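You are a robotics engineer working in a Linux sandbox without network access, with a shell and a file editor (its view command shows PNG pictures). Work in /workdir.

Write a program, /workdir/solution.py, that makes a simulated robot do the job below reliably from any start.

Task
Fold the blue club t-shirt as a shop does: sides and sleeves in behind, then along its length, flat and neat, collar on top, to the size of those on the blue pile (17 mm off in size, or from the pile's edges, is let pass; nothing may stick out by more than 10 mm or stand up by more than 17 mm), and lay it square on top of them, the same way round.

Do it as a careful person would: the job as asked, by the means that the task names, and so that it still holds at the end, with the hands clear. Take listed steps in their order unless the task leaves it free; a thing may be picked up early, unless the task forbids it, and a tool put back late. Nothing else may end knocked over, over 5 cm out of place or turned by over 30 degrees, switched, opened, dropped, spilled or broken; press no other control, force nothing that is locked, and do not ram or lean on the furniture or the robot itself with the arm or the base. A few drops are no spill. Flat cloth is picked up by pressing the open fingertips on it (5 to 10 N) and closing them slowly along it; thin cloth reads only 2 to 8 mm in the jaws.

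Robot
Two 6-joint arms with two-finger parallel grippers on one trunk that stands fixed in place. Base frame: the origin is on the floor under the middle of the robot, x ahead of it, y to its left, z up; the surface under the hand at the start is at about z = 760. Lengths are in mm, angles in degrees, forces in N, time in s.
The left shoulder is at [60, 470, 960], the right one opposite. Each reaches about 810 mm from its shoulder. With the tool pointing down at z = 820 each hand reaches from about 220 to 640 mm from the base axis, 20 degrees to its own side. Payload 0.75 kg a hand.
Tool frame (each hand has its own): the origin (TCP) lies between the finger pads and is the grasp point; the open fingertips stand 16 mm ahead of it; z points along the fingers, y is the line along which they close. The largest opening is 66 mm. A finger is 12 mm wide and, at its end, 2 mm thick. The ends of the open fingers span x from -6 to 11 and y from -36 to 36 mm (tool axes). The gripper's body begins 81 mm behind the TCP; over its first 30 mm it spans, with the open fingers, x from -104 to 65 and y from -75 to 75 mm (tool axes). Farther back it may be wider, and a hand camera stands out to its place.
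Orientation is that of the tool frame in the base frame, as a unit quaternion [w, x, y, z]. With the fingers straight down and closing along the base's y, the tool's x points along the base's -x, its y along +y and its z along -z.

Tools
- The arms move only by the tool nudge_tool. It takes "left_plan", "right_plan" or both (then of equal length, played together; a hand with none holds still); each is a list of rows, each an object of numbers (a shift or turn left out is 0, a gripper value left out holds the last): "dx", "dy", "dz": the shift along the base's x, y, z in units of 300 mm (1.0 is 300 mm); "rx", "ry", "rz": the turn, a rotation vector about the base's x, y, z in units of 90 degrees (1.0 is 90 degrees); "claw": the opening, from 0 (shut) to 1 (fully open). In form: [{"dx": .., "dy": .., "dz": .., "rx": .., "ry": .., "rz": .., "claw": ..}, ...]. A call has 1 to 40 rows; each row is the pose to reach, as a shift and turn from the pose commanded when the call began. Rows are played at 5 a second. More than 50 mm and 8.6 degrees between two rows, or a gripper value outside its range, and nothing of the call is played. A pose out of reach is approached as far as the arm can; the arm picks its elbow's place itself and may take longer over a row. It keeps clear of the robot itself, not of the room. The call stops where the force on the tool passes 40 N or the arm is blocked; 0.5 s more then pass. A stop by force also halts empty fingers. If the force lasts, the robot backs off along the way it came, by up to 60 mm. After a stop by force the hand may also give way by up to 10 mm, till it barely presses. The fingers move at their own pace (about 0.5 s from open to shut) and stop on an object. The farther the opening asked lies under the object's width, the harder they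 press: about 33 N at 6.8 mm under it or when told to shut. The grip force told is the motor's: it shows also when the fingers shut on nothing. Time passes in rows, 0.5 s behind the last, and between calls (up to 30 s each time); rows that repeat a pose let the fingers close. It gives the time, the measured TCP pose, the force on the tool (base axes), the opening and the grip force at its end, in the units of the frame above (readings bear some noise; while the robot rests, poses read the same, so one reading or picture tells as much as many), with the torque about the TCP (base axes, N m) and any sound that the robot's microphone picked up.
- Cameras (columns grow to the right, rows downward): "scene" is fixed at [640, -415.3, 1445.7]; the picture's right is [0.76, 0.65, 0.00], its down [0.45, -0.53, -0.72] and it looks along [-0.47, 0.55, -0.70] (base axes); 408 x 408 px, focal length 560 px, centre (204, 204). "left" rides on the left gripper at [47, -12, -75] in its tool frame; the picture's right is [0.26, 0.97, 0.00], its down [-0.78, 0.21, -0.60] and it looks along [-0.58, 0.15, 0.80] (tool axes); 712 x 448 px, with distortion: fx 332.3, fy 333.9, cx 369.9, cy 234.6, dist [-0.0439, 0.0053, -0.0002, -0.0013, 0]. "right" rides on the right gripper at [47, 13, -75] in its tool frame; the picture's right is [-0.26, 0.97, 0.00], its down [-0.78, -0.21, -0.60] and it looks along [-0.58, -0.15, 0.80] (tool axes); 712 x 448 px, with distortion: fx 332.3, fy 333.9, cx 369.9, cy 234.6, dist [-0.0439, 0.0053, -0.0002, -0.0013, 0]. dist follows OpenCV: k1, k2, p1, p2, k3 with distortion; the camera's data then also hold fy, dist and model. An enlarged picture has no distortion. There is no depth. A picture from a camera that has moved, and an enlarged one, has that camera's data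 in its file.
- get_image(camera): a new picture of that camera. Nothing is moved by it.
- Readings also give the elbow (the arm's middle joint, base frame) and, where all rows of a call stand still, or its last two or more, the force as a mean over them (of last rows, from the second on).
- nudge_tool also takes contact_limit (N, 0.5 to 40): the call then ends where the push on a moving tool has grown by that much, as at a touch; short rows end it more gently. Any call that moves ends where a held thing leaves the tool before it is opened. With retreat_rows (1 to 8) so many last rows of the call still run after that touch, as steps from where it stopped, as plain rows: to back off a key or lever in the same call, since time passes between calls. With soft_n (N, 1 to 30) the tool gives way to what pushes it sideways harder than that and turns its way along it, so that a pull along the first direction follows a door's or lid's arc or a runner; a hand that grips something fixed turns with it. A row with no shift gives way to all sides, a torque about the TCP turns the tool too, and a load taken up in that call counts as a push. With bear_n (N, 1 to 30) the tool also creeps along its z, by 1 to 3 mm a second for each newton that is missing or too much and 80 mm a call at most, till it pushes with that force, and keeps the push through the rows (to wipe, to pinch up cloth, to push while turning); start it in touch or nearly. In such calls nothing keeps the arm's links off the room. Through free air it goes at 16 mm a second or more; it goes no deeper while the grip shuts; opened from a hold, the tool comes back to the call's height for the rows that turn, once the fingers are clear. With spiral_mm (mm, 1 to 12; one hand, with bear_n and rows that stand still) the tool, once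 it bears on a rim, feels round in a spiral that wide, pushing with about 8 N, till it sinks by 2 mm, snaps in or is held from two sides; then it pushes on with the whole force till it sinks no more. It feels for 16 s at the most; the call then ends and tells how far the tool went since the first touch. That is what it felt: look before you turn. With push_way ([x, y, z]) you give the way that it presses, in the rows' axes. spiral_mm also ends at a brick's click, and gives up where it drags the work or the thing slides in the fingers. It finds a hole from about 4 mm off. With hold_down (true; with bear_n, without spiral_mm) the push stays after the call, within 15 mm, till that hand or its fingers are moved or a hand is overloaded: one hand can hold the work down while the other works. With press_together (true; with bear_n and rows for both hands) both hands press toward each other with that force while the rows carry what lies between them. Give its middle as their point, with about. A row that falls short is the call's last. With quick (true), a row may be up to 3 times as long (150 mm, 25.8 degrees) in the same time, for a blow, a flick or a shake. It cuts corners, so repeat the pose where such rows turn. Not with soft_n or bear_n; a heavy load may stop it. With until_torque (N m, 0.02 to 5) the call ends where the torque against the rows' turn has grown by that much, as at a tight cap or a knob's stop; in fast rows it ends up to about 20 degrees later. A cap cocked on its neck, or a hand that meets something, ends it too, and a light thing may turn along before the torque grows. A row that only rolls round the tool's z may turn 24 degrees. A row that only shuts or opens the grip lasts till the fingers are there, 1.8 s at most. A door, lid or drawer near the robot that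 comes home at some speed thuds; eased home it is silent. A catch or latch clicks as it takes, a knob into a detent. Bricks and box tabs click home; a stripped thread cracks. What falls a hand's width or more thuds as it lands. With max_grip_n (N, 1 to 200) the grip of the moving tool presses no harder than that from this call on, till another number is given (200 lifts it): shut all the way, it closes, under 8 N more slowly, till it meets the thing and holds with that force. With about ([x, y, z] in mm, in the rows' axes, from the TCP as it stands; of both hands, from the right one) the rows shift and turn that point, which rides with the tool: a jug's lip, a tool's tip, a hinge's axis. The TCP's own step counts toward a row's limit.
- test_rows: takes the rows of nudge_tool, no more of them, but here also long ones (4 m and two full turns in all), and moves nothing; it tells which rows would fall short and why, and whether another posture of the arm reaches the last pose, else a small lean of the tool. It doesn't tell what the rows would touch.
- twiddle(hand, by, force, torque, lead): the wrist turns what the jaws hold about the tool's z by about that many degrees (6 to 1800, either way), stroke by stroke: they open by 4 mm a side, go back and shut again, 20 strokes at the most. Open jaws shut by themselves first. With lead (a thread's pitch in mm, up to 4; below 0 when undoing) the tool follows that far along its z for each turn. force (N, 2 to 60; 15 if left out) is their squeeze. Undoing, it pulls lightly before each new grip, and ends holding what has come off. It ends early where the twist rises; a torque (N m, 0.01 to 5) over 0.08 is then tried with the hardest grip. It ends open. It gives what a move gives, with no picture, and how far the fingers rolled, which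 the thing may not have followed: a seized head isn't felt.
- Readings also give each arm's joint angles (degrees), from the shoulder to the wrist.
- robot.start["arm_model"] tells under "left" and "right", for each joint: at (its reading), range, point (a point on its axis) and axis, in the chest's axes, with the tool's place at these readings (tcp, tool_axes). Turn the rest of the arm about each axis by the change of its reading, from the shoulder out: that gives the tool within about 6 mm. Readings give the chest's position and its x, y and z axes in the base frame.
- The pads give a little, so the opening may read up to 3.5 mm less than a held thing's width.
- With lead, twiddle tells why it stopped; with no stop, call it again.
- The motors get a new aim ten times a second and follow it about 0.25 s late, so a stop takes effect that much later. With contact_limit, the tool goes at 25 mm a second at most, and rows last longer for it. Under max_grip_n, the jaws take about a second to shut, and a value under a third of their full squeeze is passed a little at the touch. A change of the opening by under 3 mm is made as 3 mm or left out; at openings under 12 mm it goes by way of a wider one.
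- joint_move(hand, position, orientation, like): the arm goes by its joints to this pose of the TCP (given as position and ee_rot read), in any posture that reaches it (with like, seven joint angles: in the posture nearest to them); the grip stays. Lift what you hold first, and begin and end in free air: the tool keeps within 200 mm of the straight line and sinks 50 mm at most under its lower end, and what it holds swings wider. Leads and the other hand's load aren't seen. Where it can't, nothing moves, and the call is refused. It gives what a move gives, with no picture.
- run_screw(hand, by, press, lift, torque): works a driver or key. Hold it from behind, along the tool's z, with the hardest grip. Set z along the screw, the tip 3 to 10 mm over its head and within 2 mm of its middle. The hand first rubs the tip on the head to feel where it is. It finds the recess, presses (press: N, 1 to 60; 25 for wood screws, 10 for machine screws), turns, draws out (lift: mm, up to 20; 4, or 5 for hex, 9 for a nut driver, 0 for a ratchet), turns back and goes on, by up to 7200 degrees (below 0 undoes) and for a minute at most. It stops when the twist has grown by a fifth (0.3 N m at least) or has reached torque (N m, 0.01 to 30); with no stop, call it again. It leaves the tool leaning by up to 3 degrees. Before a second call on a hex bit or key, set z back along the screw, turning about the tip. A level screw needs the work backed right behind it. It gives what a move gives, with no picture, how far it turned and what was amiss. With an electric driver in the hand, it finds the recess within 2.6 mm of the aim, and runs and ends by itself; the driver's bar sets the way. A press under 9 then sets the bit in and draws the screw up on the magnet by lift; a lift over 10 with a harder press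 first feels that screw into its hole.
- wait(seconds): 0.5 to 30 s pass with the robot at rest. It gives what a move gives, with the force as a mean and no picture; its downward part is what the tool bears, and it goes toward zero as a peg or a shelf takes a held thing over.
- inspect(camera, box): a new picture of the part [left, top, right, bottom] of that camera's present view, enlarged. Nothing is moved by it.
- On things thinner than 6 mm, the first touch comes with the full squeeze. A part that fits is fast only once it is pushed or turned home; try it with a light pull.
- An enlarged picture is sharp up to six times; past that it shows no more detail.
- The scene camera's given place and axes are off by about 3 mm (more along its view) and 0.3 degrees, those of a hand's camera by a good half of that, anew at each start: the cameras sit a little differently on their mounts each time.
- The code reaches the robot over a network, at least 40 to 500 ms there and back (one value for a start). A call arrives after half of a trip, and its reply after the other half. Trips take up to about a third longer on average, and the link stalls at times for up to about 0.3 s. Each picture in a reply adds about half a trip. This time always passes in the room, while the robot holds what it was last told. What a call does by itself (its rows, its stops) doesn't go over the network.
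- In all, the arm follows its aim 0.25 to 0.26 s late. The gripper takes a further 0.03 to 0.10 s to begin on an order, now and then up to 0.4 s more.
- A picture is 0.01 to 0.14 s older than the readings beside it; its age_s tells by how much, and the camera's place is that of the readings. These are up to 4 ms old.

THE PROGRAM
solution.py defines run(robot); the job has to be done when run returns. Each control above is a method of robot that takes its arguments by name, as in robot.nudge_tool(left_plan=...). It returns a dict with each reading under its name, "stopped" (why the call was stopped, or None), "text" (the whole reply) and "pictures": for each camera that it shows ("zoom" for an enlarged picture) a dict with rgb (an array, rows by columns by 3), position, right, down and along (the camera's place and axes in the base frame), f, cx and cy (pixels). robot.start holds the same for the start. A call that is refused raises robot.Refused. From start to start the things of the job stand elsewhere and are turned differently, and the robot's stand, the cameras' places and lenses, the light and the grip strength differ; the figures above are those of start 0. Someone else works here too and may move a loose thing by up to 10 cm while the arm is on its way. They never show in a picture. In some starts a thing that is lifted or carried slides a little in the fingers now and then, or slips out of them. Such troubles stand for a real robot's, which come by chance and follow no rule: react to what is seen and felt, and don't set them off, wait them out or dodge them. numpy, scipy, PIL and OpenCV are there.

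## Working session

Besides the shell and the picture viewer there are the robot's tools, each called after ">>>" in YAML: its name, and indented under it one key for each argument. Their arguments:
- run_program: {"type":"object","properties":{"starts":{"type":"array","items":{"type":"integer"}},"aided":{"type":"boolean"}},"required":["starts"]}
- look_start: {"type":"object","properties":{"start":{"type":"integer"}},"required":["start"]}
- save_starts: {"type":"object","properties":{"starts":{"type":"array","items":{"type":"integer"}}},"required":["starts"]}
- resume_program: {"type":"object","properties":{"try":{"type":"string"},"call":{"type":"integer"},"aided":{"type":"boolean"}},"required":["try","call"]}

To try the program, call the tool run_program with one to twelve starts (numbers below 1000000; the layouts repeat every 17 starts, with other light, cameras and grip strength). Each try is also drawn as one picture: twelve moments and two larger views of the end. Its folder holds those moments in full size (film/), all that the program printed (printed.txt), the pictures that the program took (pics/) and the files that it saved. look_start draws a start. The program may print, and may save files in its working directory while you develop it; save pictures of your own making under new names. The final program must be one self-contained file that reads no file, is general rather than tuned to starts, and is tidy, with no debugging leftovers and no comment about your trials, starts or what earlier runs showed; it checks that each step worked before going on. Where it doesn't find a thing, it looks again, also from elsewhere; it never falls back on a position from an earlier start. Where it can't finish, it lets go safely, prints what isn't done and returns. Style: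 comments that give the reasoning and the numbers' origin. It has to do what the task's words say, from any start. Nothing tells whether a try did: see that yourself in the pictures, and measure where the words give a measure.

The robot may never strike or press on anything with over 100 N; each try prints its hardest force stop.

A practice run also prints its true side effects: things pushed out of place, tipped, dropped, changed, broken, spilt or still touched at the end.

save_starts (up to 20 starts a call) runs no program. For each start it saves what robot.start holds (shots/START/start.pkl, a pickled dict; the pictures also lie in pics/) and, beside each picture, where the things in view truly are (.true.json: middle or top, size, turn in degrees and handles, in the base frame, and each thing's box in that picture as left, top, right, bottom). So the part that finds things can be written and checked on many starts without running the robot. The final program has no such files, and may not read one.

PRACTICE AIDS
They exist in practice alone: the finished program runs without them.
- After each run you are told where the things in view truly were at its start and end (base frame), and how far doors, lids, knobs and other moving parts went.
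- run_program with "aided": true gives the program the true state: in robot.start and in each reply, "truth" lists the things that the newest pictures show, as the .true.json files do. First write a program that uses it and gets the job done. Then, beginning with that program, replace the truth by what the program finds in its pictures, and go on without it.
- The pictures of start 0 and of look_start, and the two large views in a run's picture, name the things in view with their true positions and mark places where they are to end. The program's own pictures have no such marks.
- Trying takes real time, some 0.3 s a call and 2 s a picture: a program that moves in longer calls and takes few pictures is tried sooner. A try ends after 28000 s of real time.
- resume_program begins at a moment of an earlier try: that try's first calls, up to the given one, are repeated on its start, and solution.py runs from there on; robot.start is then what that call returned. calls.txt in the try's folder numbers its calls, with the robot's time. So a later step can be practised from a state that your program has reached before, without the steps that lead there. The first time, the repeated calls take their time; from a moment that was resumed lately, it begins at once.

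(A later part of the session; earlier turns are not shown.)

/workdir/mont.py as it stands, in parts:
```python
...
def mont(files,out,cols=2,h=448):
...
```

```bash
cd /workdir && cat xlib.py exp.py; cat mont.py
```

```text
SIDE={'left':1,'right':-1}
def setup(rig):
    robot=rig.robot
    views=[View(robot.start['pictures']['scene'],'scene')]+[rig.view(h,robot.start['pictures'][h]) for h in HANDS]
    for x,y,lean,f in ((330,230,0,-15),(420,160,15,-30)):
        rig.go({'left':Pose([x,y,1110],tool_axes(f,lean),66),'right':Pose([x,-y,1110],tool_axes(-f,lean),66)})
        views+=[rig.look(h) for h in HANDS]
    rig.map=TableMap(views)
    for h,v in zip(HANDS,views[-2:]): rig.arms[h].note(v)
    return views
def U(rig,h,tip,opening=None,turn=0): return rig.arms[h].upright(np.array(tip,float),opening,turn)
def survey(rig,name,marks=(),height=8,n=2):
    views=[]
    for L,R in (([330,100,1080],[330,-300,1080]),([400,130,1050],[420,-230,1050]))[:n]:
        rig.go({'left':Pose(L,tool_axes(-40,-6),66),'right':Pose(R,tool_axes(15,-6),66)})
        views+=[rig.look(h) for h in HANDS]
    t=shirt_truth()
    if t: print(name,t); marks=list(marks)+t['own_corners']+[t['neck']]
    save_top(name,views,marks,height)
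    return views
def peek(rig,h,target,place):
    d=np.array(target,float)-place
    lean=90+np.degrees(np.arctan2(d[2],norm(d[:2])))-25
    rig.go({h:Pose(place,tool_axes(bearing(d),lean),66)})
    return rig.look(h)
def pinch2(rig,poses,opening=44,bear=4,hover=60,low=6):
    rig.go({h:P.shifted(UP*hover,66) for h,P in poses.items()})
    for h in poses: rig.look(h)
    rig.go({h:P.shifted(UP*20,opening) for h,P in poses.items()})
    rig.settle({h:P.tip+UP*20 for h,P in poses.items()},3,2)
    off={h:(P.tip+UP*low-rig.pose(h).tip) for h,P in poses.items()}
    base={h:Pose(rig.aimed(h).tip+off[h],P.axes,opening) for h,P in poses.items()}
    rig.go(base,step=14)
    print('low',{h:rig.pose(h).tip-P.tip for h,P in poses.items()})
    kw=dict(bear_n=bear) if bear else {}
    if bear:
        rig.play({h:[rig.aimed(h)]*3 for h in base},**kw)
        print('pressed',{h:rig.pose(h).tip-P.tip for h,P in poses.items()})
    for h in poses: rig.robot.get_image(camera=h)
    rig.play({h:[rig.aimed(h).shifted(0,0)] for h in base},**kw)
    for h in poses: rig.robot.get_image(camera=h)
    print('shut',{h:(rig.pose(h).tip-P.tip,rig.arms[h].opening) for h,P in poses.items()})
def tr(rig,cam='left'):
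    t=shirt_truth(); return np.array(t['own_corners']+[t['neck']]),t
def letgo(rig,hs=HANDS,o=30):
    rig.go({h:[rig.aimed(h).shifted(0,o),rig.aimed(h).shifted(UP*90,o)] for h in hs})
def pairp(rig,*ws):
    P=[{'left':U(rig,'left',at(a,za)),'right':U(rig,'right',at(b,zb))} for a,za,b,zb in ws]
    return {h:[p[h] for p in P] for h in HANDS}
def arc(rig,ends,h_end=18,n=8,rise=0.75,facing=None):
    paths={}
    for h,q in ends.items():
        P=rig.pose(h); p=P.tip; q=at(q,h_end); r=norm((q-p)[:2])/2
        path=[]
        for a in np.linspace(0,np.pi,n+1)[1:]:
            s=(1-np.cos(a))/2; tip=p+(q-p)*s+UP*rise*r*np.sin(a)
            f=bearing(-P.axes[:,0]) if facing is None else facing[h]
            path.append(Pose(tip,tool_axes(f)))
        paths[h]=path
    rig.go(paths,step=30)
    rig.settle({h:at(q,h_end) for h,q in ends.items()})
    print('arc end',{h:rig.pose(h).tip-at(q,h_end) for h,q in ends.items()})
def roll_over(rig,ends,apex,h_end,facing=None,step=20):
    """low fold path: up to the apex at a third of the way, level, down in the last quarter"""
    paths={}
    for h,q in ends.items():
        P=rig.pose(h); p=P.tip; q=at(q,h_end[h]); f=bearing(-P.axes[:,0]) if facing is None else facing[h]
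        paths[h]=[Pose(np.r_[(p+(q-p)*s)[:2],TABLE_Z+z],tool_axes(f)) for s,z in ((0.12,apex[h]*0.55),(0.35,apex[h]),(0.6,apex[h]),(0.85,(apex[h]+h_end[h])/2),(1,h_end[h]))]
    rig.go(paths,step=step)
    rig.settle({h:at(q,h_end[h]) for h,q in ends.items()},3,2)
    print('roll end',{h:rig.pose(h).tip-at(q,h_end[h]) for h,q in ends.items()})
def pinch3(rig,poses,opening=44,hover=55,low=2,pics=True):
    rig.go({h:P.shifted(UP*hover,66) for h,P in poses.items()})
    for h in poses: rig.look(h)
    rig.go({h:P.shifted(UP*(low+26),opening) for h,P in poses.items()})
    rig.settle({h:P.tip+UP*(low+20) for h,P in poses.items()},2,1)
    print('over',{h:rig.pose(h).tip-P.tip for h,P in poses.items()})
    rig.settle({h:P.tip+UP*low for h,P in poses.items()},2,1)
    print('low',{h:rig.pose(h).tip-P.tip for h,P in poses.items()})
    if pics: [rig.robot.get_image(camera=h) for h in poses]
    rig.play({h:[rig.aimed(h).shifted(0,0)] for h in poses})
    if pics: [rig.robot.get_image(camera=h) for h in poses]
    print('shut',{h:(rig.pose(h).tip-P.tip,rig.arms[h].opening) for h,P in poses.items()})
def leanp(rig,h,tip,facing,lean): 
    return rig.arms[h].leaned(Pose(tip,tool_axes(facing,lean)),facing)[0]
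def pile_truth():
    T=sorted([t for t in _LOG['truth'] if t['name'].startswith('folded')],key=lambda t:-t['centre'][2])
    return [(np.array(t['centre'][:2]),t['yaw']+90,t['tilt'],t['centre'][2]) for t in T]
def tuck(rig,pts,inward,extra,opening=30,facing={'left':-90,'right':90}):
    poses={h:rig.arms[h].level(at(p),facing[h]) for h,p in pts.items()}
    pinch3(rig,poses,opening=opening,low=2)
    F={h:bearing(-P.axes[:,0]) for h,P in poses.items()}
    p={h:rig.pose(h).tip[:2] for h in pts}
    def path(ws): return {h:[Pose(at(p[h]+inward*s,z),tool_axes(F[h])) for s,z in ws] for h in pts}
    rig.go(path(((8,45),(45,115),(100,160),(140,170))),step=25,stay=2)
    rig.robot.get_image(camera='scene'); print(tr(rig))
    rig.go(path(((135,145),(90,100),(40,52),(5,22),(-extra,12))),step=18)
    rig.settle({h:at(p[h]-inward*extra,12) for h in pts},3,1)
    for h in pts: rig.robot.get_image(camera=h)
    letgo(rig)
def run(robot):
    rig=new_rig(robot,'/workdir/runs/013_start12/held.pkl')
    L,R=rig.arms['left'],rig.arms['right']
    rig.go(pairp(rig,((265,55),22,(235,-258),55)),step=20); letgo(rig)
    survey(rig,'flat',n=1); dump_rig(rig,'flat')
    H=np.array([420,66.]); d=unit([0.036,-1]); n=across(d)
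    tuck(rig,{'left':H-n*97+d*12,'right':H-n*97+d*388},n,12)
    survey(rig,'fold1',n=1); dump_rig(rig,'fold1')
    K,t=tr(rig); H=K[0][:2]-n*157
    tuck(rig,{'left':H+n*97+d*12,'right':K[4][:2]+n*97-d*33},-n,0)
    survey(rig,'fold2',n=1); dump_rig(rig,'fold2')
import sys,cv2,numpy as np,os
def mont(files,out,cols=2,h=448):
    ims=[]
    for f in files:
        i=cv2.imread(f) if isinstance(f,str) else f
        i=cv2.resize(i,(int(i.shape[1]*h/i.shape[0]),h),interpolation=cv2.INTER_AREA if i.shape[0]>h else cv2.INTER_LINEAR)
        if isinstance(f,str): cv2.putText(i,os.path.basename(f)[:-4],(4,16),0,0.5,(0,255,255),1)
        ims.append(i)
    w=max(i.shape[1] for i in ims)
    ims=[np.pad(i,((0,0),(0,w-i.shape[1]),(0,0))) for i in ims]
    while len(ims)%cols: ims.append(ims[0]*0)
    cv2.imwrite(out,np.vstack([np.hstack(ims[k:k+cols]) for k in range(0,len(ims),cols)]))
if __name__=='__main__':
    mont(sys.argv[3:],'v/m.png',int(sys.argv[1]),int(sys.argv[2]))
```

```bash
cd /workdir && ls runs/019_start12 runs/019_start12/pics | head -80; grep -v '^   #' runs/019_start12/log.txt | cut -c1-600; python3 mont.py 2 480 runs/019_start12/flat.png runs/019_start12/fold1.png runs/019_start12/fold2.png
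```

```text
runs/019_start12:
calls.txt
film
film.png
flat.pkl
flat.png
fold1.pkl
fold1.png
fold2.pkl
fold2.png
log.txt
pics
printed.txt
solution.py

runs/019_start12/pics:
175_right.json
175_right.png
180_left.json
180_left.png
181_right.json
181_right.png
183_left.json
183_left.png
184_right.json
184_right.png
189_left.json
189_left.png
190_right.json
190_right.png
192_left.json
192_left.png
193_right.json
193_right.png
195_scene.json
195_scene.png
198_left.json
198_left.png
199_right.json
199_right.png
202_left.json
202_left.png
203_right.json
203_right.png
206_left.json
206_left.png
207_right.json
207_right.png
211_left.json
211_left.png
212_right.json
212_right.png
214_left.json
214_left.png
215_right.json
215_right.png
218_scene.json
218_scene.png
221_left.json
221_left.png
222_right.json
222_right.png
225_left.json
225_left.png
226_right.json
226_right.png
flat {'name': 'blue club t-shirt', 'centre': [428.0, -153.0, 760.0], 'corners': [[257.0, 65.0, 753.0], [271.0, -316.0, 757.0], [671.0, -237.0, 768.0], [570.0, 77.0, 774.0]], 'top_z': 776.0, 'own_corners': [[570.0, 75.0, 764.0], [266.0, 62.0, 756.0], [256.0, -262.0, 682.0], [667.0, -236.0, 761.0]], 'lies_open': 0.94, 'neck': [433.0, -353.0, 762.0]}
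state flat after call 141
over {'left': array([ 0. ,  1.1, 19.3]), 'right': array([ 2.1, -1.7, 20.7])}
low {'left': array([-1.8,  4.4,  2. ]), 'right': array([1.3, 0. , 3.2])}
shut {'left': (array([0.2, 2.3, 1.9]), 2.6), 'right': (array([2.9, 2.1, 2.7]), 2.4)}
(array([[ 565.,   79.,  763.],
       [ 455.,   61.,  882.],
       [ 439., -272.,  784.],
       [ 665., -238.,  761.],
       [ 486., -348.,  834.]]), {'name': 'blue club t-shirt', 'centre': [500.0, -154.0, 816.0], 'corners': [[390.0, 28.0, 768.0], [485.0, -360.0, 888.0], [675.0, -229.0, 769.0], [565.0, 81.0, 773.0]], 'top_z': 941.0, 'own_corners': [[565.0, 79.0, 763.0], [455.0, 61.0, 882.0], [439.0, -272.0, 784.0], [665.0, -238.0, 761.0]], 'lies_open': 0.47, 'neck': [486.0, -348.0, 834.0]})
fold1 {'name': 'blue club t-shirt', 'centre': [446.0, -159.0, 767.0], 'corners': [[303.0, 63.0, 772.0], [323.0, -337.0, 776.0], [656.0, -248.0, 768.0], [558.0, 76.0, 762.0]], 'top_z': 790.0, 'own_corners': [[558.0, 76.0, 762.0], [355.0, 56.0, 762.0], [436.0, -273.0, 761.0], [656.0, -248.0, 768.0]], 'lies_open': 0.76, 'neck': [416.0, -354.0, 762.0]}
state fold1 after call 162
over {'left': array([-0.1,  1.1, 19.2]), 'right': array([-0.5,  1.5, 13.6])}
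low {'left': array([1.2, 1.2, 3.5]), 'right': array([1.4, 1.9, 2.2])}
shut {'left': (array([2.7, 0.7, 3.4]), 2.6), 'right': (array([6. , 2.3, 2.3]), 3.4)}
(array([[ 363.,   60.,  866.],
       [ 359.,   54.,  762.],
       [ 438., -272.,  761.],
       [ 438., -275.,  796.],
       [ 366., -360.,  837.]]), {'name': 'blue club t-shirt', 'centre': [382.0, -165.0, 817.0], 'corners': [[306.0, 64.0, 772.0], [353.0, -375.0, 790.0], [368.0, -365.0, 885.0], [429.0, 43.0, 771.0]], 'top_z': 934.0, 'own_corners': [[363.0, 60.0, 866.0], [359.0, 54.0, 762.0], [438.0, -272.0, 761.0], [438.0, -275.0, 796.0]], 'lies_open': 0.34, 'neck': [366.0, -360.0, 837.0]})
fold2 {'name': 'blue club t-shirt', 'centre': [419.0, -164.0, 770.0], 'corners': [[311.0, 63.0, 773.0], [338.0, -343.0, 766.0], [526.0, -333.0, 768.0], [503.0, 72.0, 771.0]], 'top_z': 794.0, 'own_corners': [[441.0, 69.0, 763.0], [361.0, 53.0, 763.0], [438.0, -271.0, 761.0], [453.0, -270.0, 761.0]], 'lies_open': 0.54, 'neck': [433.0, -367.0, 767.0]}
state fold2 after call 183
```

View /workdir/v/m.png

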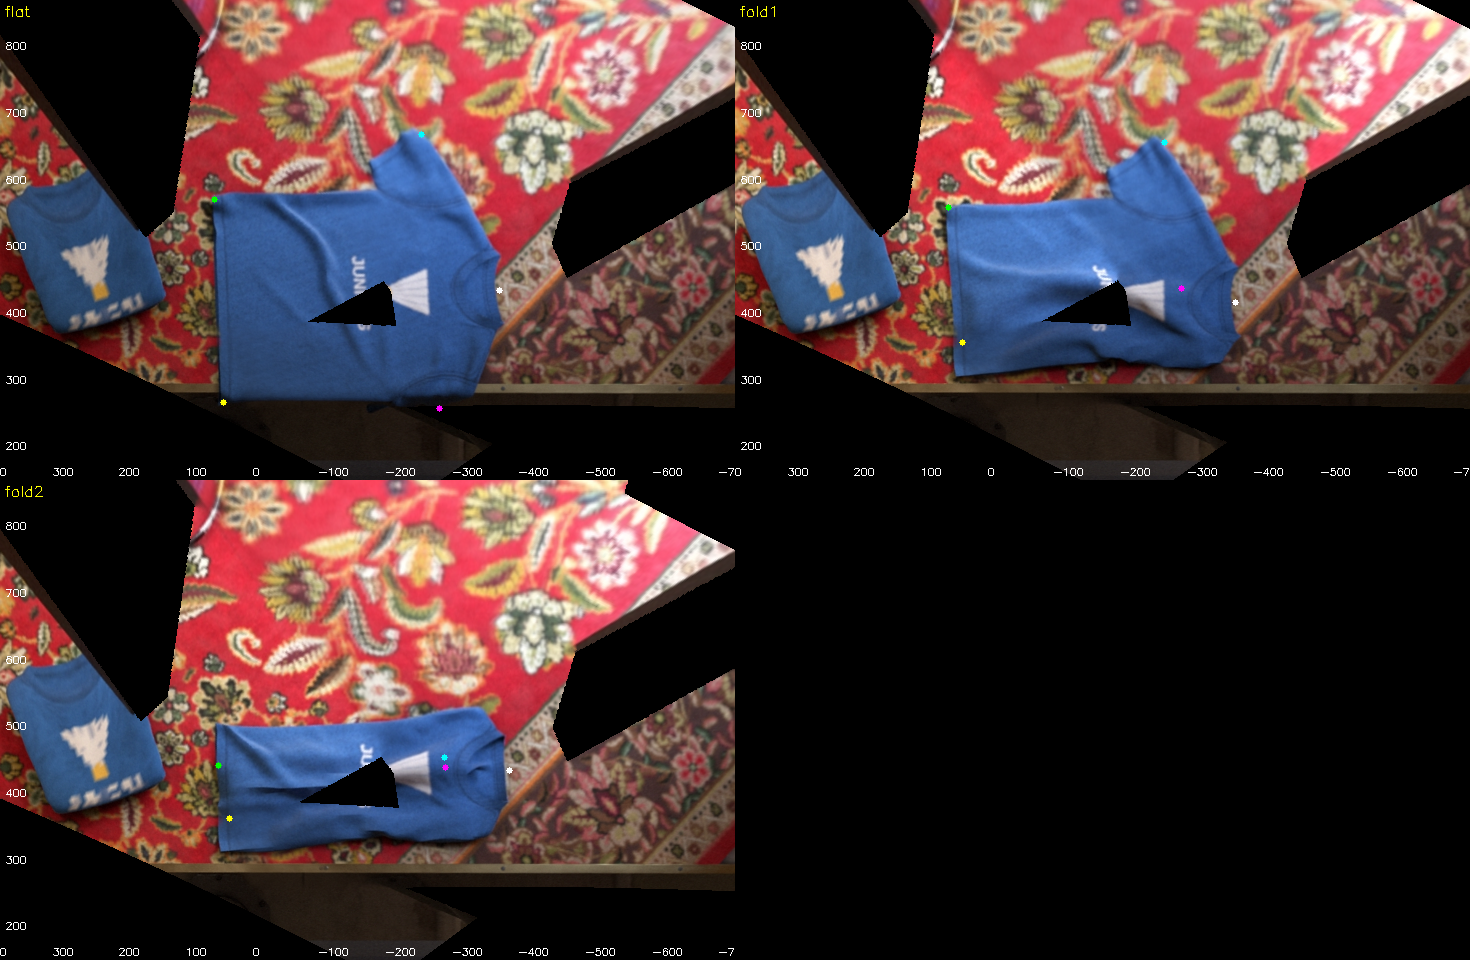

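View /workdir/start0/pics/000_scene.png

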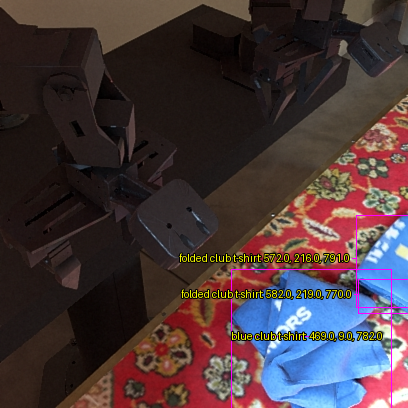

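```bash
cd /workdir && P=runs/019_start12/pics; python3 mont.py 2 448 $P/221_left.png $P/222_right.png $P/225_left.png $P/226_right.png; ls runs/019_start12/film; cat runs/019_start12/printed.txt | tail -20; tail -5 runs/019_start12/calls.txt
```

```text
00_263s.png
01_277s.png
02_277s.png
03_293s.png
04_306s.png
05_306s.png
06_324s.png
07_324s.png
08_342s.png
09_343s.png
10_343s.png
11_357s.png
179 349.0 s get_image
180 351.2 s nudge_tool
181 354.5 s nudge_tool
182 354.9 s get_image
183 356.1 s get_image
```

View /workdir/v/m.png

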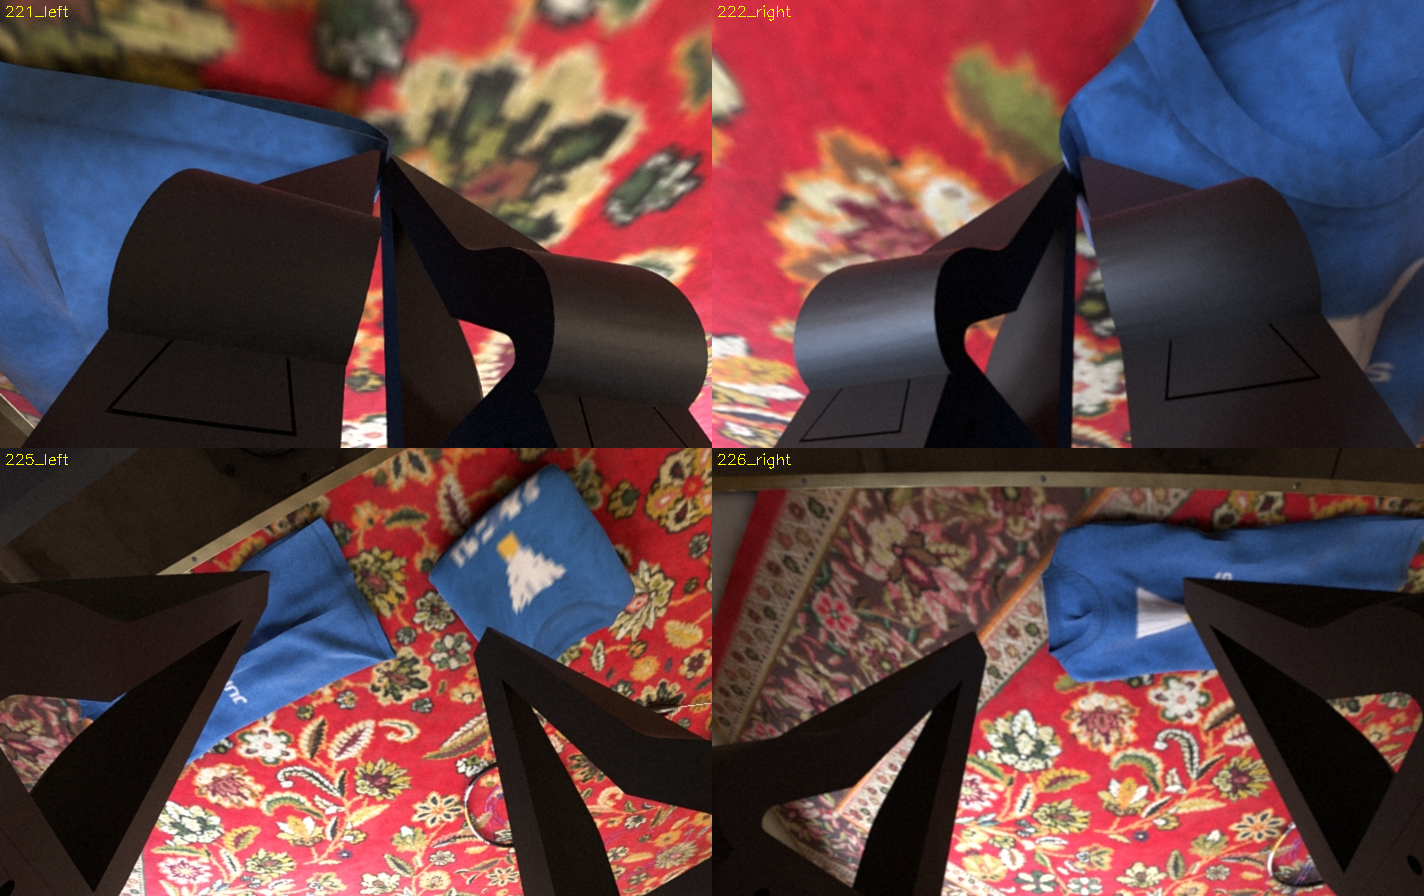

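View /workdir/runs/019_start12/film.png

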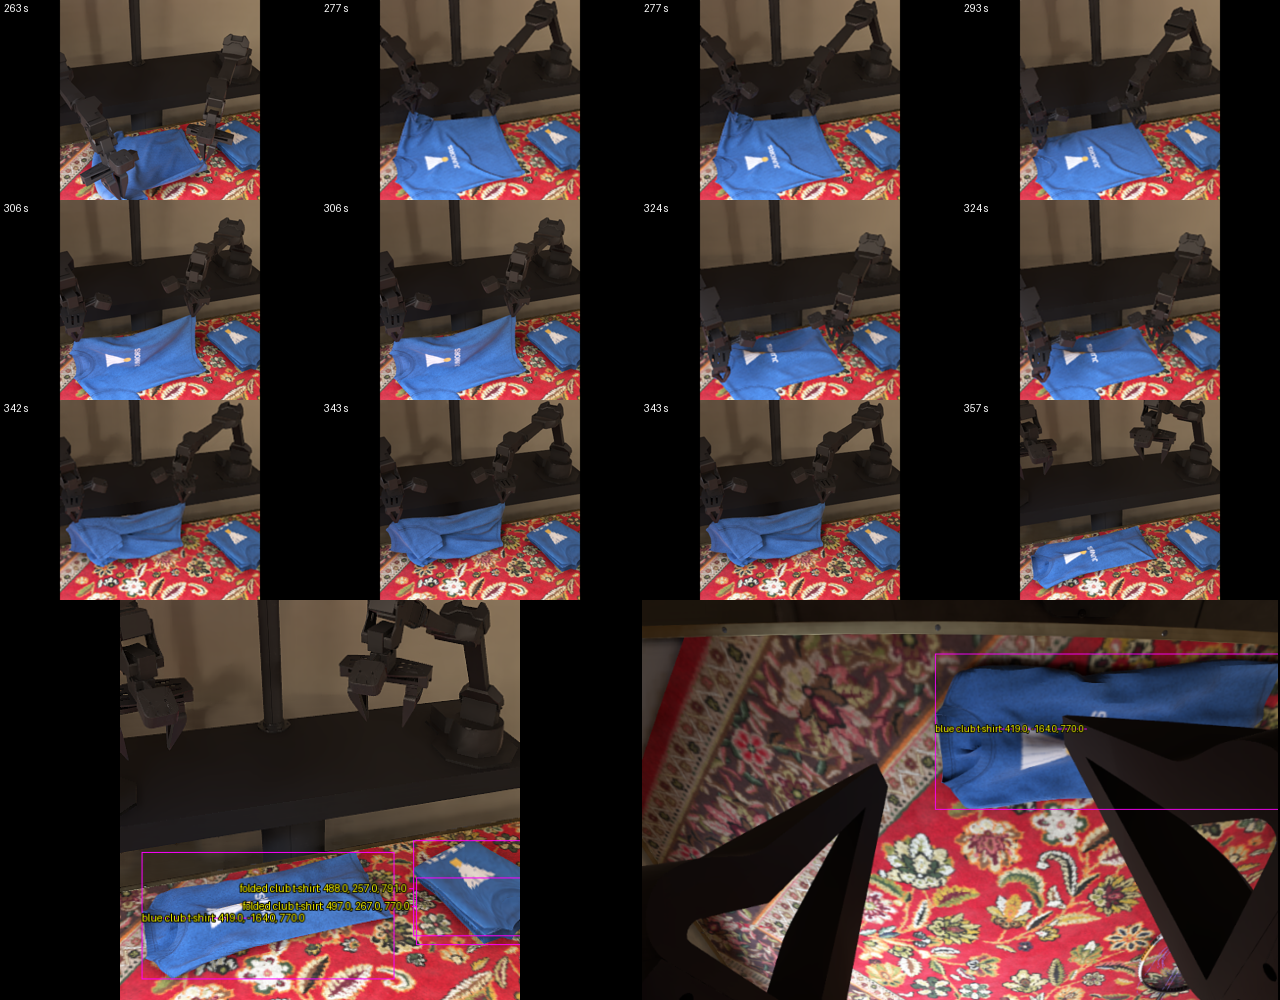

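```bash
cd /workdir && ls runs/007_start0 runs/008_start12 runs/011_start12 runs/012_start12; for s in 0 6 7 12; do echo == $s; grep -v '^   #' runs/007_start$s/log.txt | cut -c1-420; done; sed -n '/^def run/,$p' runs/007_start0/solution.py
```

```text
runs/007_start0:
calls.txt
film
film.png
log.txt
pics
printed.txt
solution.py
top1.pkl
top1.png
top2.pkl
top2.png
top3.pkl
top3.png

runs/008_start12:
calls.txt
film
film.png
flat.pkl
flat.png
hang.pkl
log.txt
pics
printed.txt
solution.py

runs/011_start12:
calls.txt
film
film.png
hemB.pkl
hemB.png
log.txt
pics
printed.txt
side.pkl
side.png
sidehang.pkl
solution.py

runs/012_start12:
calls.txt
film
film.png
fold1.pkl
fold1.png
held.pkl
log.txt
pics
printed.txt
solution.py
== 0
low {'right': array([ 1.3, -1.9,  7.1])}
shut {'right': (array([-2.7,  2.5,  6.7]), 5.0)}
hanging [ 437.5  -76.1 1423.9] [[ 503.  -24. 1313.]
 [ 467.   -3. 1214.]
 [ 405.  -66. 1085.]
 [ 444.  -88. 1421.]
 [ 487.  -43. 1185.]] [[389.0, -6.0, 1233.0], [421.0, -152.0, 1118.0], [530.0, -62.0, 1376.0], [482.0, 8.0, 1284.0]]
length 338.9168989231939
top1 {'name': 'blue club t-shirt', 'centre': [415.0, -237.0, 779.0], 'corners': [[319.0, -92.0, 765.0], [395.0, -370.0, 778.0], [513.0, -318.0, 770.0], [410.0, -45.0, 768.0]], 'top_z': 819.0, 'own_corners': [[441.0, -198.0, 794.0], [433.0, -133.0, 790.0], [401.0, -49.0, 769.0], [439.0, -375.0, 764.0]], 'lies_open': 0.26, 'neck': [426.0, -154.0, 768.0]}
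state top1 after call 25
pick 2 [401.9 -61.  769. ]
low {'right': array([-0. , -1. ,  5.8])}
pressed {'right': array([-0.3, -1.2, -2.4])}
shut {'right': (array([-1.9, -2. , -4.4]), 2.9)}
hanging [ 438.6  -72.9 1417.1] [[ 400. -148.  910.]
 [ 422. -163. 1075.]
 [ 430.  -87. 1428.]
 [ 452.  -79.  945.]
 [ 428.  -15. 1184.]] [[381.0, -28.0, 1003.0], [394.0, -168.0, 945.0], [486.0, -131.0, 1057.0], [426.0, -1.0, 1130.0]]
length 507.1013254131792
top2 {'name': 'blue club t-shirt', 'centre': [409.0, -288.0, 774.0], 'corners': [[320.0, -157.0, 768.0], [394.0, -533.0, 762.0], [445.0, -555.0, 765.0], [439.0, -75.0, 769.0]], 'top_z': 807.0, 'own_corners': [[391.0, -129.0, 762.0], [461.0, -235.0, 769.0], [436.0, -551.0, 774.0], [436.0, -76.0, 783.0]], 'lies_open': 0.34, 'neck': [358.0, -314.0, 777.0]}
state top2 after call 45
pick 3 [434.5 -87.9 783. ]
low {'right': array([2.4, 1.4, 8.6])}
pressed {'right': array([ 1. ,  1.5, -0.6])}
shut {'right': (array([ 3.7,  2.8, -4.1]), 2.2)}
hanging [ 441.6  -72.4 1413. ] [[ 402.  -41. 1066.]
 [ 475.  -95.  905.]
 [ 447. -105.  926.]
 [ 424.  -94. 1418.]
 [ 406. -160. 1168.]] [[351.0, -42.0, 1010.0], [411.0, -186.0, 1117.0], [535.0, -74.0, 1002.0], [500.0, -26.0, 1037.0]]
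length 508.04610188647416
top3 {'name': 'blue club t-shirt', 'centre': [398.0, -272.0, 775.0], 'corners': [[279.0, -144.0, 769.0], [404.0, -545.0, 770.0], [429.0, -543.0, 770.0], [417.0, -46.0, 763.0]], 'top_z': 807.0, 'own_corners': [[496.0, -245.0, 762.0], [420.0, -57.0, 762.0], [403.0, -95.0, 776.0], [414.0, -549.0, 774.0]], 'lies_open': 0.41, 'neck': [401.0, -307.0, 762.0]}
state top3 after call 65
== 6
low {'right': array([-3.1, -0.6,  6.9])}
shut {'right': (array([-1.7, -2. ,  5.3]), 7.5)}
hanging [ 436.1  -75.5 1425.2] [[ 503.  -16. 1354.]
 [ 491.   41. 1268.]
 [ 444.  -19. 1092.]
 [ 440.  -74. 1422.]
 [ 489.  -40. 1198.]] [[369.0, -29.0, 1239.0], [478.0, -115.0, 1393.0], [519.0, -72.0, 1418.0], [481.0, 46.0, 1271.0]]
length 333.1630162242377
top1 {'name': 'blue club t-shirt', 'centre': [417.0, -235.0, 775.0], 'corners': [[306.0, -77.0, 770.0], [389.0, -366.0, 776.0], [497.0, -330.0, 767.0], [414.0, -37.0, 770.0]], 'top_z': 812.0, 'own_corners': [[463.0, -215.0, 771.0], [482.0, -122.0, 762.0], [403.0, -39.0, 770.0], [421.0, -367.0, 768.0]], 'lies_open': 0.33, 'neck': [427.0, -145.0, 762.0]}
state top1 after call 25
pick 2 [403.9 -51.  770. ]
low {'right': array([-2.9, -2. ,  1.8])}
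pressed {'right': array([-1.8, -0.6, -0.5])}
shut {'right': (array([ 2.5,  0.4, -0.8]), 3.4)}
hanging [ 437.7  -68.5 1415.1] [[ 453.  -40.  913.]
 [ 382.  -27. 1080.]
 [ 429.  -72. 1417.]
 [ 412. -103.  933.]
 [ 380.  -21. 1168.]] [[354.0, -40.0, 1127.0], [489.0, -120.0, 972.0], [540.0, -75.0, 1010.0], [437.0, 10.0, 981.0]]
length 502.0772430627203
top2 {'name': 'blue club t-shirt', 'centre': [418.0, -283.0, 774.0], 'corners': [[375.0, -524.0, 768.0], [423.0, -554.0, 771.0], [519.0, -105.0, 763.0], [396.0, -78.0, 770.0]], 'top_z': 805.0, 'own_corners': [[469.0, -56.0, 762.0], [332.0, -218.0, 780.0], [415.0, -544.0, 771.0], [387.0, -84.0, 763.0]], 'lies_open': 0.43, 'neck': [323.0, -325.0, 762.0]}
state top2 after call 45
pick 0 [466.4 -67.7 762. ]
low {'right': array([-0.9,  0.7,  6.4])}
pressed {'right': array([-1.4,  0.7, -1.1])}
shut {'right': (array([ 2.1, -1.5, -1.2]), 4.1)}
hanging [ 433.9  -69.2 1415.1] [[ 433.  -66. 1420.]
 [ 449. -146. 1151.]
 [ 384.  -28.  927.]
 [ 449.  -73. 1060.]
 [ 434. -142.  973.]] [[370.0, -24.0, 933.0], [398.0, -149.0, 982.0], [460.0, -148.0, 1155.0], [487.0, -13.0, 932.0]]
length 488.12453123779324
top3 {'name': 'blue club t-shirt', 'centre': [414.0, -252.0, 771.0], 'corners': [[409.0, -544.0, 769.0], [418.0, -537.0, 768.0], [504.0, -62.0, 767.0], [387.0, -38.0, 763.0]], 'top_z': 801.0, 'own_corners': [[418.0, -537.0, 768.0], [438.0, -298.0, 761.0], [399.0, -39.0, 771.0], [430.0, -183.0, 769.0]], 'lies_open': 0.42, 'neck': [390.0, -108.0, 762.0]}
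state top3 after call 65
== 7
low {'right': array([-0.5,  1. ,  7.9])}
shut {'right': (array([-0.5,  2.2,  7. ]), 2.2)}
hanging [ 437.7  -78.6 1425.2] [[ 448.  -10. 1289.]
 [ 453.  -28. 1189.]
 [ 370.  -40. 1091.]
 [ 532.  -45. 1190.]
 [ 450. -120. 1129.]] [[363.0, -68.0, 1112.0], [404.0, -148.0, 1160.0], [537.0, -41.0, 1206.0], [438.0, 13.0, 1286.0]]
length 334.22837124853413
top1 {'name': 'blue club t-shirt', 'centre': [408.0, -196.0, 781.0], 'corners': [[334.0, -74.0, 781.0], [406.0, -356.0, 798.0], [515.0, -254.0, 762.0], [406.0, -24.0, 768.0]], 'top_z': 813.0, 'own_corners': [[467.0, -199.0, 775.0], [453.0, -138.0, 770.0], [396.0, -26.0, 769.0], [472.0, -190.0, 763.0]], 'lies_open': 0.27, 'neck': [401.0, -91.0, 762.0]}
state top1 after call 25
pick 2 [396.8 -38.  769. ]
low {'right': array([-3.1, -4.5,  3.5])}
pressed {'right': array([-1.8, -2.5, -2. ])}
shut {'right': (array([-2. , -1.1, -2.7]), 3.7)}
hanging [ 438.   -71.5 1419.4] [[ 439.  -56.  922.]
 [ 423.  -31. 1081.]
 [ 427.  -82. 1437.]
 [ 403.  -96.  950.]
 [ 420.  -14. 1187.]] [[380.0, -112.0, 1053.0], [501.0, -137.0, 1039.0], [513.0, -81.0, 1045.0], [392.0, -7.0, 1141.0]]
length 497.3796323637521
top2 {'name': 'blue club t-shirt', 'centre': [390.0, -274.0, 772.0], 'corners': [[298.0, -84.0, 770.0], [407.0, -531.0, 771.0], [440.0, -535.0, 767.0], [456.0, -51.0, 772.0]], 'top_z': 802.0, 'own_corners': [[445.0, -56.0, 774.0], [388.0, -194.0, 790.0], [432.0, -534.0, 777.0], [298.0, -84.0, 770.0]], 'lies_open': 0.43, 'neck': [402.0, -291.0, 790.0]}
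state top2 after call 45
pick 0 [442.1 -67.6 774. ]
low {'right': array([-0.6, -1.1,  5.4])}
pressed {'right': array([-0.7, -1.1, -1.8])}
shut {'right': (array([-1.1, -2.2, -2.4]), 2.8)}
hanging [ 436.9  -71.8 1420.5] [[ 425.  -84. 1436.]
 [ 436.   -5. 1166.]
 [ 476. -161.  944.]
 [ 492.  -78. 1090.]
 [ 374.  -42.  991.]] [[356.0, -59.0, 977.0], [473.0, -171.0, 951.0], [523.0, -26.0, 1093.0], [436.0, 3.0, 1158.0]]
length 476.53198556777716
top3 {'name': 'blue club t-shirt', 'centre': [424.0, -256.0, 771.0], 'corners': [[353.0, -468.0, 776.0], [422.0, -542.0, 770.0], [508.0, -95.0, 767.0], [349.0, -83.0, 773.0]], 'top_z': 800.0, 'own_corners': [[406.0, -530.0, 780.0], [301.0, -301.0, 776.0], [458.0, -122.0, 761.0], [486.0, -192.0, 770.0]], 'lies_open': 0.46, 'neck': [357.0, -96.0, 770.0]}
state top3 after call 65
== 12
low {'right': array([-1.7, -0. , 10.5])}
shut {'right': (array([-4.2,  6.4, 10. ]), 6.2)}
hanging [ 436.8  -75.2 1420. ] [[ 515.  -39. 1312.]
 [ 505.   34. 1230.]
 [ 398.  -22. 1082.]
 [ 446.  -78. 1418.]
 [ 477.  -53. 1181.]] [[382.0, -2.0, 1166.0], [403.0, -117.0, 1116.0], [527.0, -95.0, 1369.0], [510.0, 32.0, 1261.0]]
length 337.990857836269
top1 {'name': 'blue club t-shirt', 'centre': [422.0, -238.0, 778.0], 'corners': [[336.0, -101.0, 767.0], [396.0, -373.0, 782.0], [488.0, -352.0, 762.0], [422.0, -43.0, 764.0]], 'top_z': 814.0, 'own_corners': [[469.0, -209.0, 777.0], [490.0, -140.0, 770.0], [409.0, -46.0, 771.0], [429.0, -385.0, 764.0]], 'lies_open': 0.29, 'neck': [455.0, -149.0, 761.0]}
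state top1 after call 25
pick 2 [409.8 -58.  771. ]
low {'right': array([-1.6,  0.9,  6.2])}
pressed {'right': array([-2. ,  0.9,  1.2])}
shut {'right': (array([-1.7,  1.2,  1.1]), 3.4)}
hanging [ 435.3  -71.1 1414.9] [[ 452. -170.  921.]
 [ 490. -135. 1084.]
 [ 429.  -85. 1427.]
 [ 456.  -62.  944.]
 [ 458.  -13. 1184.]] [[346.0, -107.0, 1014.0], [454.0, -178.0, 936.0], [500.0, -118.0, 1083.0], [440.0, -7.0, 1226.0]]
length 493.92543654702854
top2 {'name': 'blue club t-shirt', 'centre': [390.0, -287.0, 772.0], 'corners': [[319.0, -130.0, 764.0], [388.0, -549.0, 762.0], [418.0, -558.0, 766.0], [455.0, -102.0, 773.0]], 'top_z': 800.0, 'own_corners': [[452.0, -119.0, 762.0], [457.0, -239.0, 762.0], [416.0, -548.0, 776.0], [402.0, -79.0, 775.0]], 'lies_open': 0.44, 'neck': [493.0, -321.0, 762.0]}
state top2 after call 45
pick 3 [401.3 -91.  775. ]
low {'right': array([-1.1, -3.3,  5.9])}
pressed {'right': array([-1. , -3.1,  5.7])}
shut {'right': (array([ 3.8, -5. ,  5.4]), 5.5)}
hanging [ 436.2  -67.2 1413.7] [[ 474.  -48. 1415.]
 [ 511.  -14. 1107.]
 [ 457.  -59.  958.]
 [ 430.  -79. 1436.]
 [ 507.  -50. 1200.]] [[383.0, -91.0, 1259.0], [464.0, -131.0, 994.0], [510.0, -3.0, 1106.0], [413.0, -8.0, 1092.0]]
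length 455.6556307007445
top3 {'name': 'blue club t-shirt', 'centre': [401.0, -319.0, 775.0], 'corners': [[334.0, -485.0, 780.0], [419.0, -509.0, 786.0], [466.0, -84.0, 763.0], [444.0, -80.0, 761.0]], 'top_z': 805.0, 'own_corners': [[444.0, -467.0, 765.0], [355.0, -217.0, 791.0], [461.0, -85.0, 776.0], [422.0, -497.0, 804.0]], 'lies_open': 0.31, 'neck': [401.0, -294.0, 788.0]}
state top3 after call 65
def run(robot):
    rig=new_rig(robot); setup(rig)
    t=shirt_truth(); c=np.array(t['centre']); p=np.array(t['own_corners'][3])
    p=p+unit((c-p)*[1,1,0])*20
    rig.go({'left':reach(rig,'left',[350,300,1100])})
    pinch2(rig,{'right':reach(rig,'right',at(p))},opening=60,bear=0,low=5,rows=1)
    hang_lay(rig,'right','top1')
    for k in (2,3):
        K,t=tr(rig); i=np.argmax(K[:4,1]); c=np.array(t['centre']); p=K[i]+unit((c-K[i])*[1,1,0])*12
        print('pick',i,p)
        rig.go({'left':reach(rig,'left',[350,300,1100])})
        pinch2(rig,{'right':reach(rig,'right',at(p))},opening=60,bear=4,rows=1)
        hang_lay(rig,'right',f'top{k}')
```

```bash
cd /workdir && python3 - <<'E'
import cv2,numpy as np
from mont import mont
fs=[f'runs/007_start{s}/top{k}.png' for s in (0,6,7,12) for k in (1,2,3)]
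ims=[cv2.imread(f)[150:470,200:640] for f in fs]
mont(ims+[cv2.imread(f)[100:420,180:620] for f in ('runs/008_start12/flat.png','runs/011_start12/hemB.png','runs/011_start12/side.png')],'v/m.png',3,320)
E
```

```text
(no output)
```

View /workdir/v/m.png

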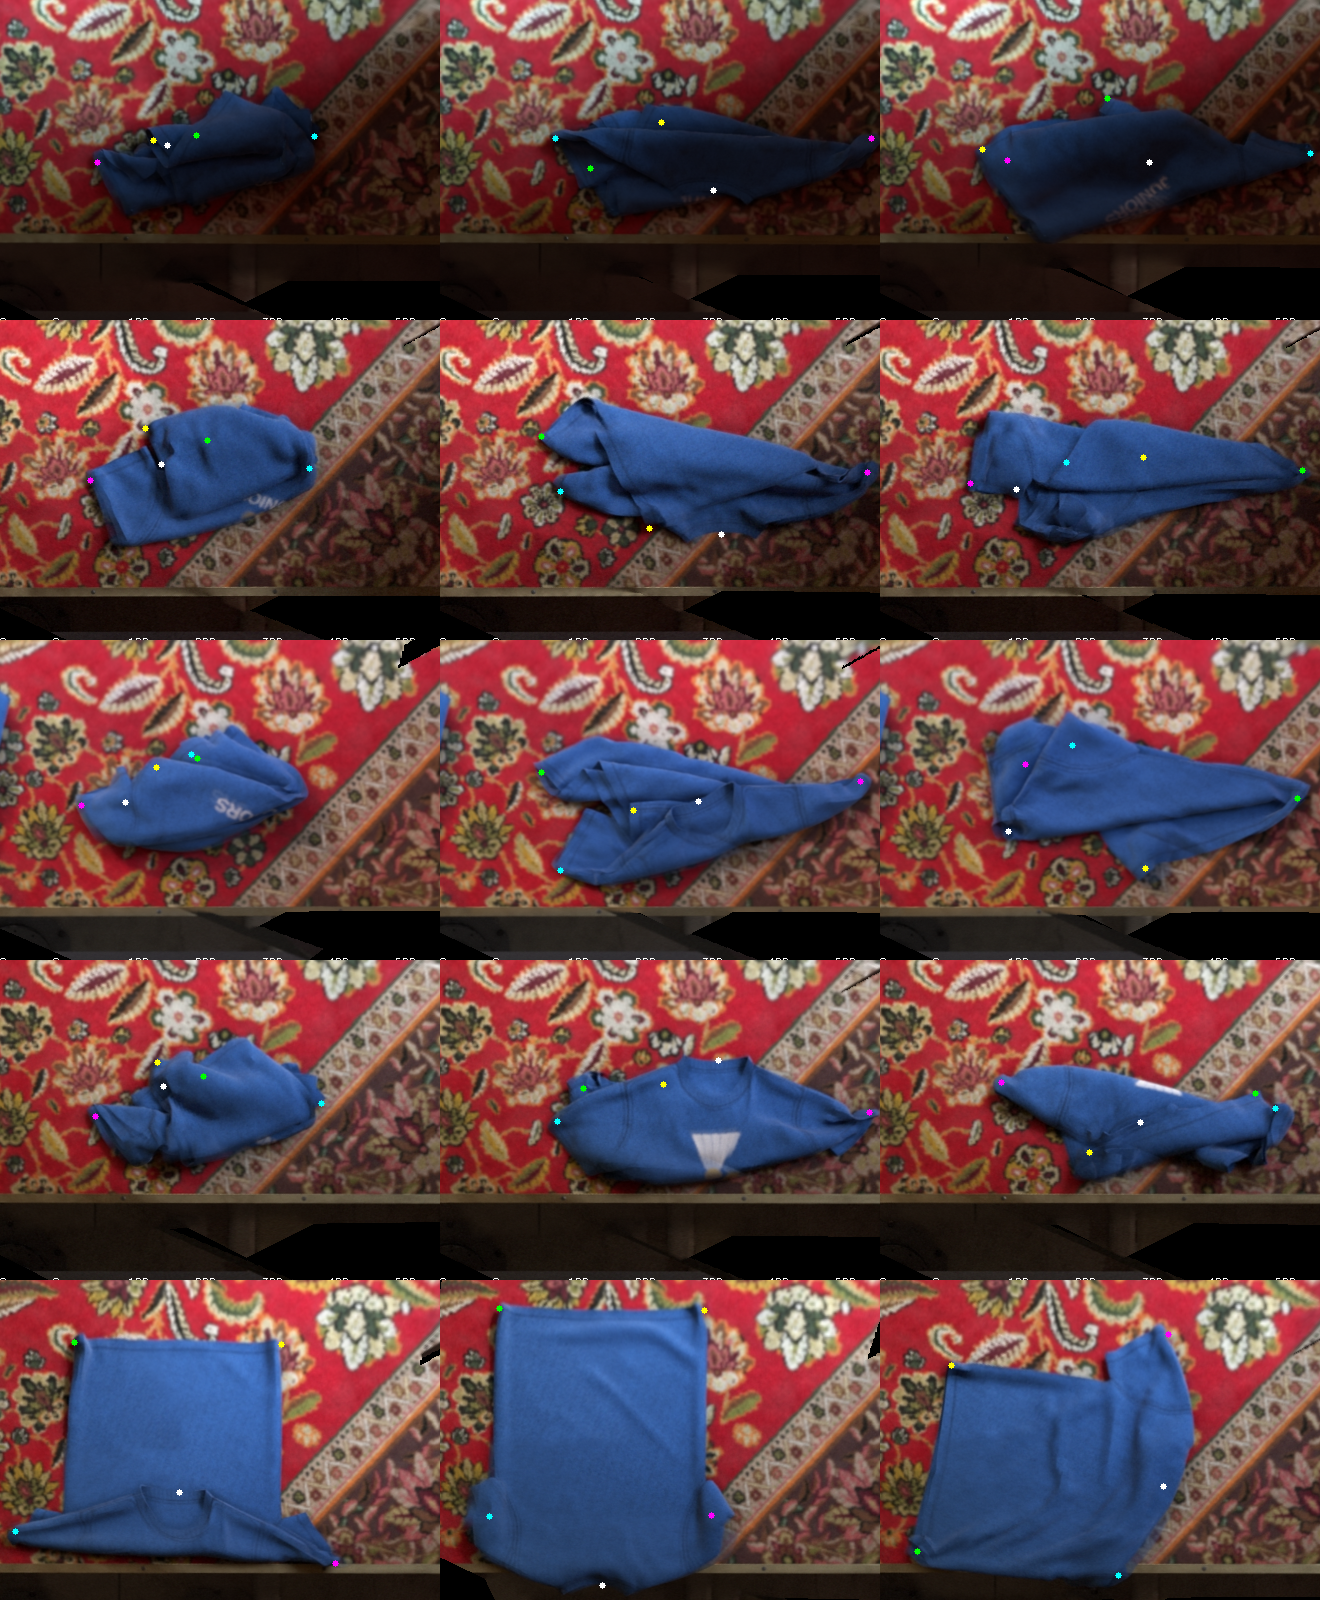

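```bash
cd /workdir && sed -n '/^def run/,$p' runs/008_start12/solution.py; cut -c1-260 runs/008_start12/log.txt | head -60
```

```text
def run(robot):
    rig=new_rig(robot,'/workdir/runs/007_start12/top2.pkl')
    rig.look('left'); K,t=tr(rig); a,b=K[3],K[2]; u=unit((b-a)*[1,1,0]); a=a+u*12; b=b-u*12
    pinch2(rig,{'left':reach(rig,'left',at(a)),'right':reach(rig,'right',at(b))},opening=50,bear=4,rows=1)
    D=norm((a-b)[:2]); print('D',D)
    def both(x,c,z,d): return {'left':reach(rig,'left',[x,c+d/2,z]),'right':reach(rig,'right',[x,c-d/2,z])}
    def path(*ws): 
        P=[both(*w) for w in ws]; return {h:[p[h] for p in P] for h in HANDS}
    rig.go(path((410,-300,900,D),(430,-140,1220,D)))
    rig.robot.get_image(camera='scene'); print(tr(rig))
    rig.go(path((430,-140,1220,D+15)));
    rig.robot.get_image(camera='scene'); print(tr(rig))
    dump_rig(rig,'hang')
    rig.go(path((690,-140,1170,D+10),(690,-140,1120,D+10),(500,-140,900,D+10),(330,-140,780,D+10)))
    rig.go({h:[rig.aimed(h).shifted(0,66),rig.aimed(h).shifted(UP*100,66)] for h in HANDS})
    survey(rig,'flat'); dump_rig(rig,'flat')
   #47 t=102.2 real=1 n=10  l:[399.5, -78.6, 828.0] w=66.0 F=[-8.8, 15.1, 1.0] r:[412.1, -543.6, 840.9] w=65.8 F=[1.8, -0.1, 2.8] 
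   #50 t=105.9 real=2 n=2  l:[401.1, -81.4, 791.4] w=49.9 F=[2.4, -2.4, 3.0] r:[417.1, -544.7, 797.0] w=49.7 F=[1.5, -0.2, 3.0] 
   #51 t=107.3 real=3 n=2  l:[400.5, -81.2, 775.1] w=49.9 F=[-8.1, 16.1, 5.3] r:[418.1, -545.2, 781.6] w=49.7 F=[2.0, -0.4, 3.0] 
low {'left': array([0.4, 3.7, 3.8]), 'right': array([ 1.2, -1.6,  5.8])}
   #52 t=108.8 real=4 n=3 {'bear_n': 4} l:[401.0, -84.0, 774.5] w=49.9 F=[-9.0, 16.3, 6.2] r:[418.5, -545.2, 777.0] w=49.7 F=[2.0, -1.2, 4.2] 
pressed {'left': array([1. , 0.8, 3.1]), 'right': array([ 2. , -1.9,  1. ])}
   #55 t=111.9 real=7 n=1 {'bear_n': 4} l:[397.2, -88.6, 775.1] w=3.4 F=[-7.7, 13.3, 7.0] r:[418.4, -545.4, 775.8] w=2.2 F=[1.4, -0.1, 14.2] 
shut {'left': (array([-2.7, -3.9,  3.7]), 3.4), 'right': (array([ 2. , -2.1, -0.2]), 2.2)}
D 445.20890869632905
   #58 t=116.7 real=16 n=13  l:[431.5, 81.4, 1213.7] w=3.4 F=[-3.3, 1.9, -7.1] r:[428.5, -369.9, 1227.1] w=1.9 F=[-10.8, -3.2, -10.7] 
(array([[ 431.,   -1.,  878.],
       [ 429., -301.,  881.],
       [ 425., -369., 1232.],
       [ 428.,   82., 1214.],
       [ 479., -151., 1128.]]), {'name': 'blue club t-shirt', 'centre': [426.0, -150.0, 1088.0], 'corners': [[405.0, -373.0, 1225.0], [431.0, -368.0, 1222.0], [433.0, 79.0, 1224.0], [418.0, 89.0, 1207.0]], 'top_z': 1232.0, 'own_corners': [[431.0, -1.0, 878.0],
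   #60 t=118.4 real=3 n=1  l:[424.1, 95.8, 1237.1] w=3.4 F=[10.0, -12.0, 11.4] r:[429.8, -375.8, 1227.9] w=1.9 F=[-11.2, -1.6, -11.3] 
(array([[ 423.,   16.,  904.],
       [ 419., -282.,  894.],
       [ 427., -375., 1233.],
       [ 421.,   96., 1236.],
       [ 457., -141., 1151.]]), {'name': 'blue club t-shirt', 'centre': [422.0, -141.0, 1111.0], 'corners': [[412.0, 102.0, 1229.0], [413.0, -385.0, 1207.0], [432.0, -374.0, 1222.0], [426.0, 93.0, 1246.0]], 'top_z': 1248.0, 'own_corners': [[423.0, 16.0, 904.0]
state hang after call 61
   #62 t=124.7 real=19 n=23  l:[328.6, 101.3, 801.7] w=3.4 F=[5.8, -8.0, -4.6] r:[331.1, -373.7, 787.6] w=1.9 F=[7.6, 2.1, -4.8] 
   #63 t=126.8 real=7 n=4  l:[327.9, 103.8, 896.5] w=66.0 F=[0.5, 1.8, -4.1] r:[325.2, -375.5, 884.4] w=65.8 F=[-0.7, 0.4, -4.2] 
   #64 t=129.2 real=1 n=7  l:[308.2, 114.8, 1142.1] w=66.0 F=[-6.9, 11.3, -8.9] r:[313.3, -337.5, 1136.9] w=65.8 F=[-5.5, -3.6, -5.0] 
   #67 t=133.3 real=1 n=4  l:[399.1, 124.5, 1123.4] w=66.0 F=[-6.0, 5.2, -3.3] r:[423.9, -259.9, 1105.5] w=65.8 F=[-9.8, -7.4, -7.0] 
flat {'name': 'blue club t-shirt', 'centre': [417.0, -138.0, 765.0], 'corners': [[293.0, -384.0, 772.0], [622.0, -295.0, 769.0], [626.0, 15.0, 774.0], [319.0, 106.0, 768.0]], 'top_z': 787.0, 'own_corners': [[626.0, 15.0, 774.0], [622.0, -295.0, 769.0], [294.0,
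state flat after call 69
```

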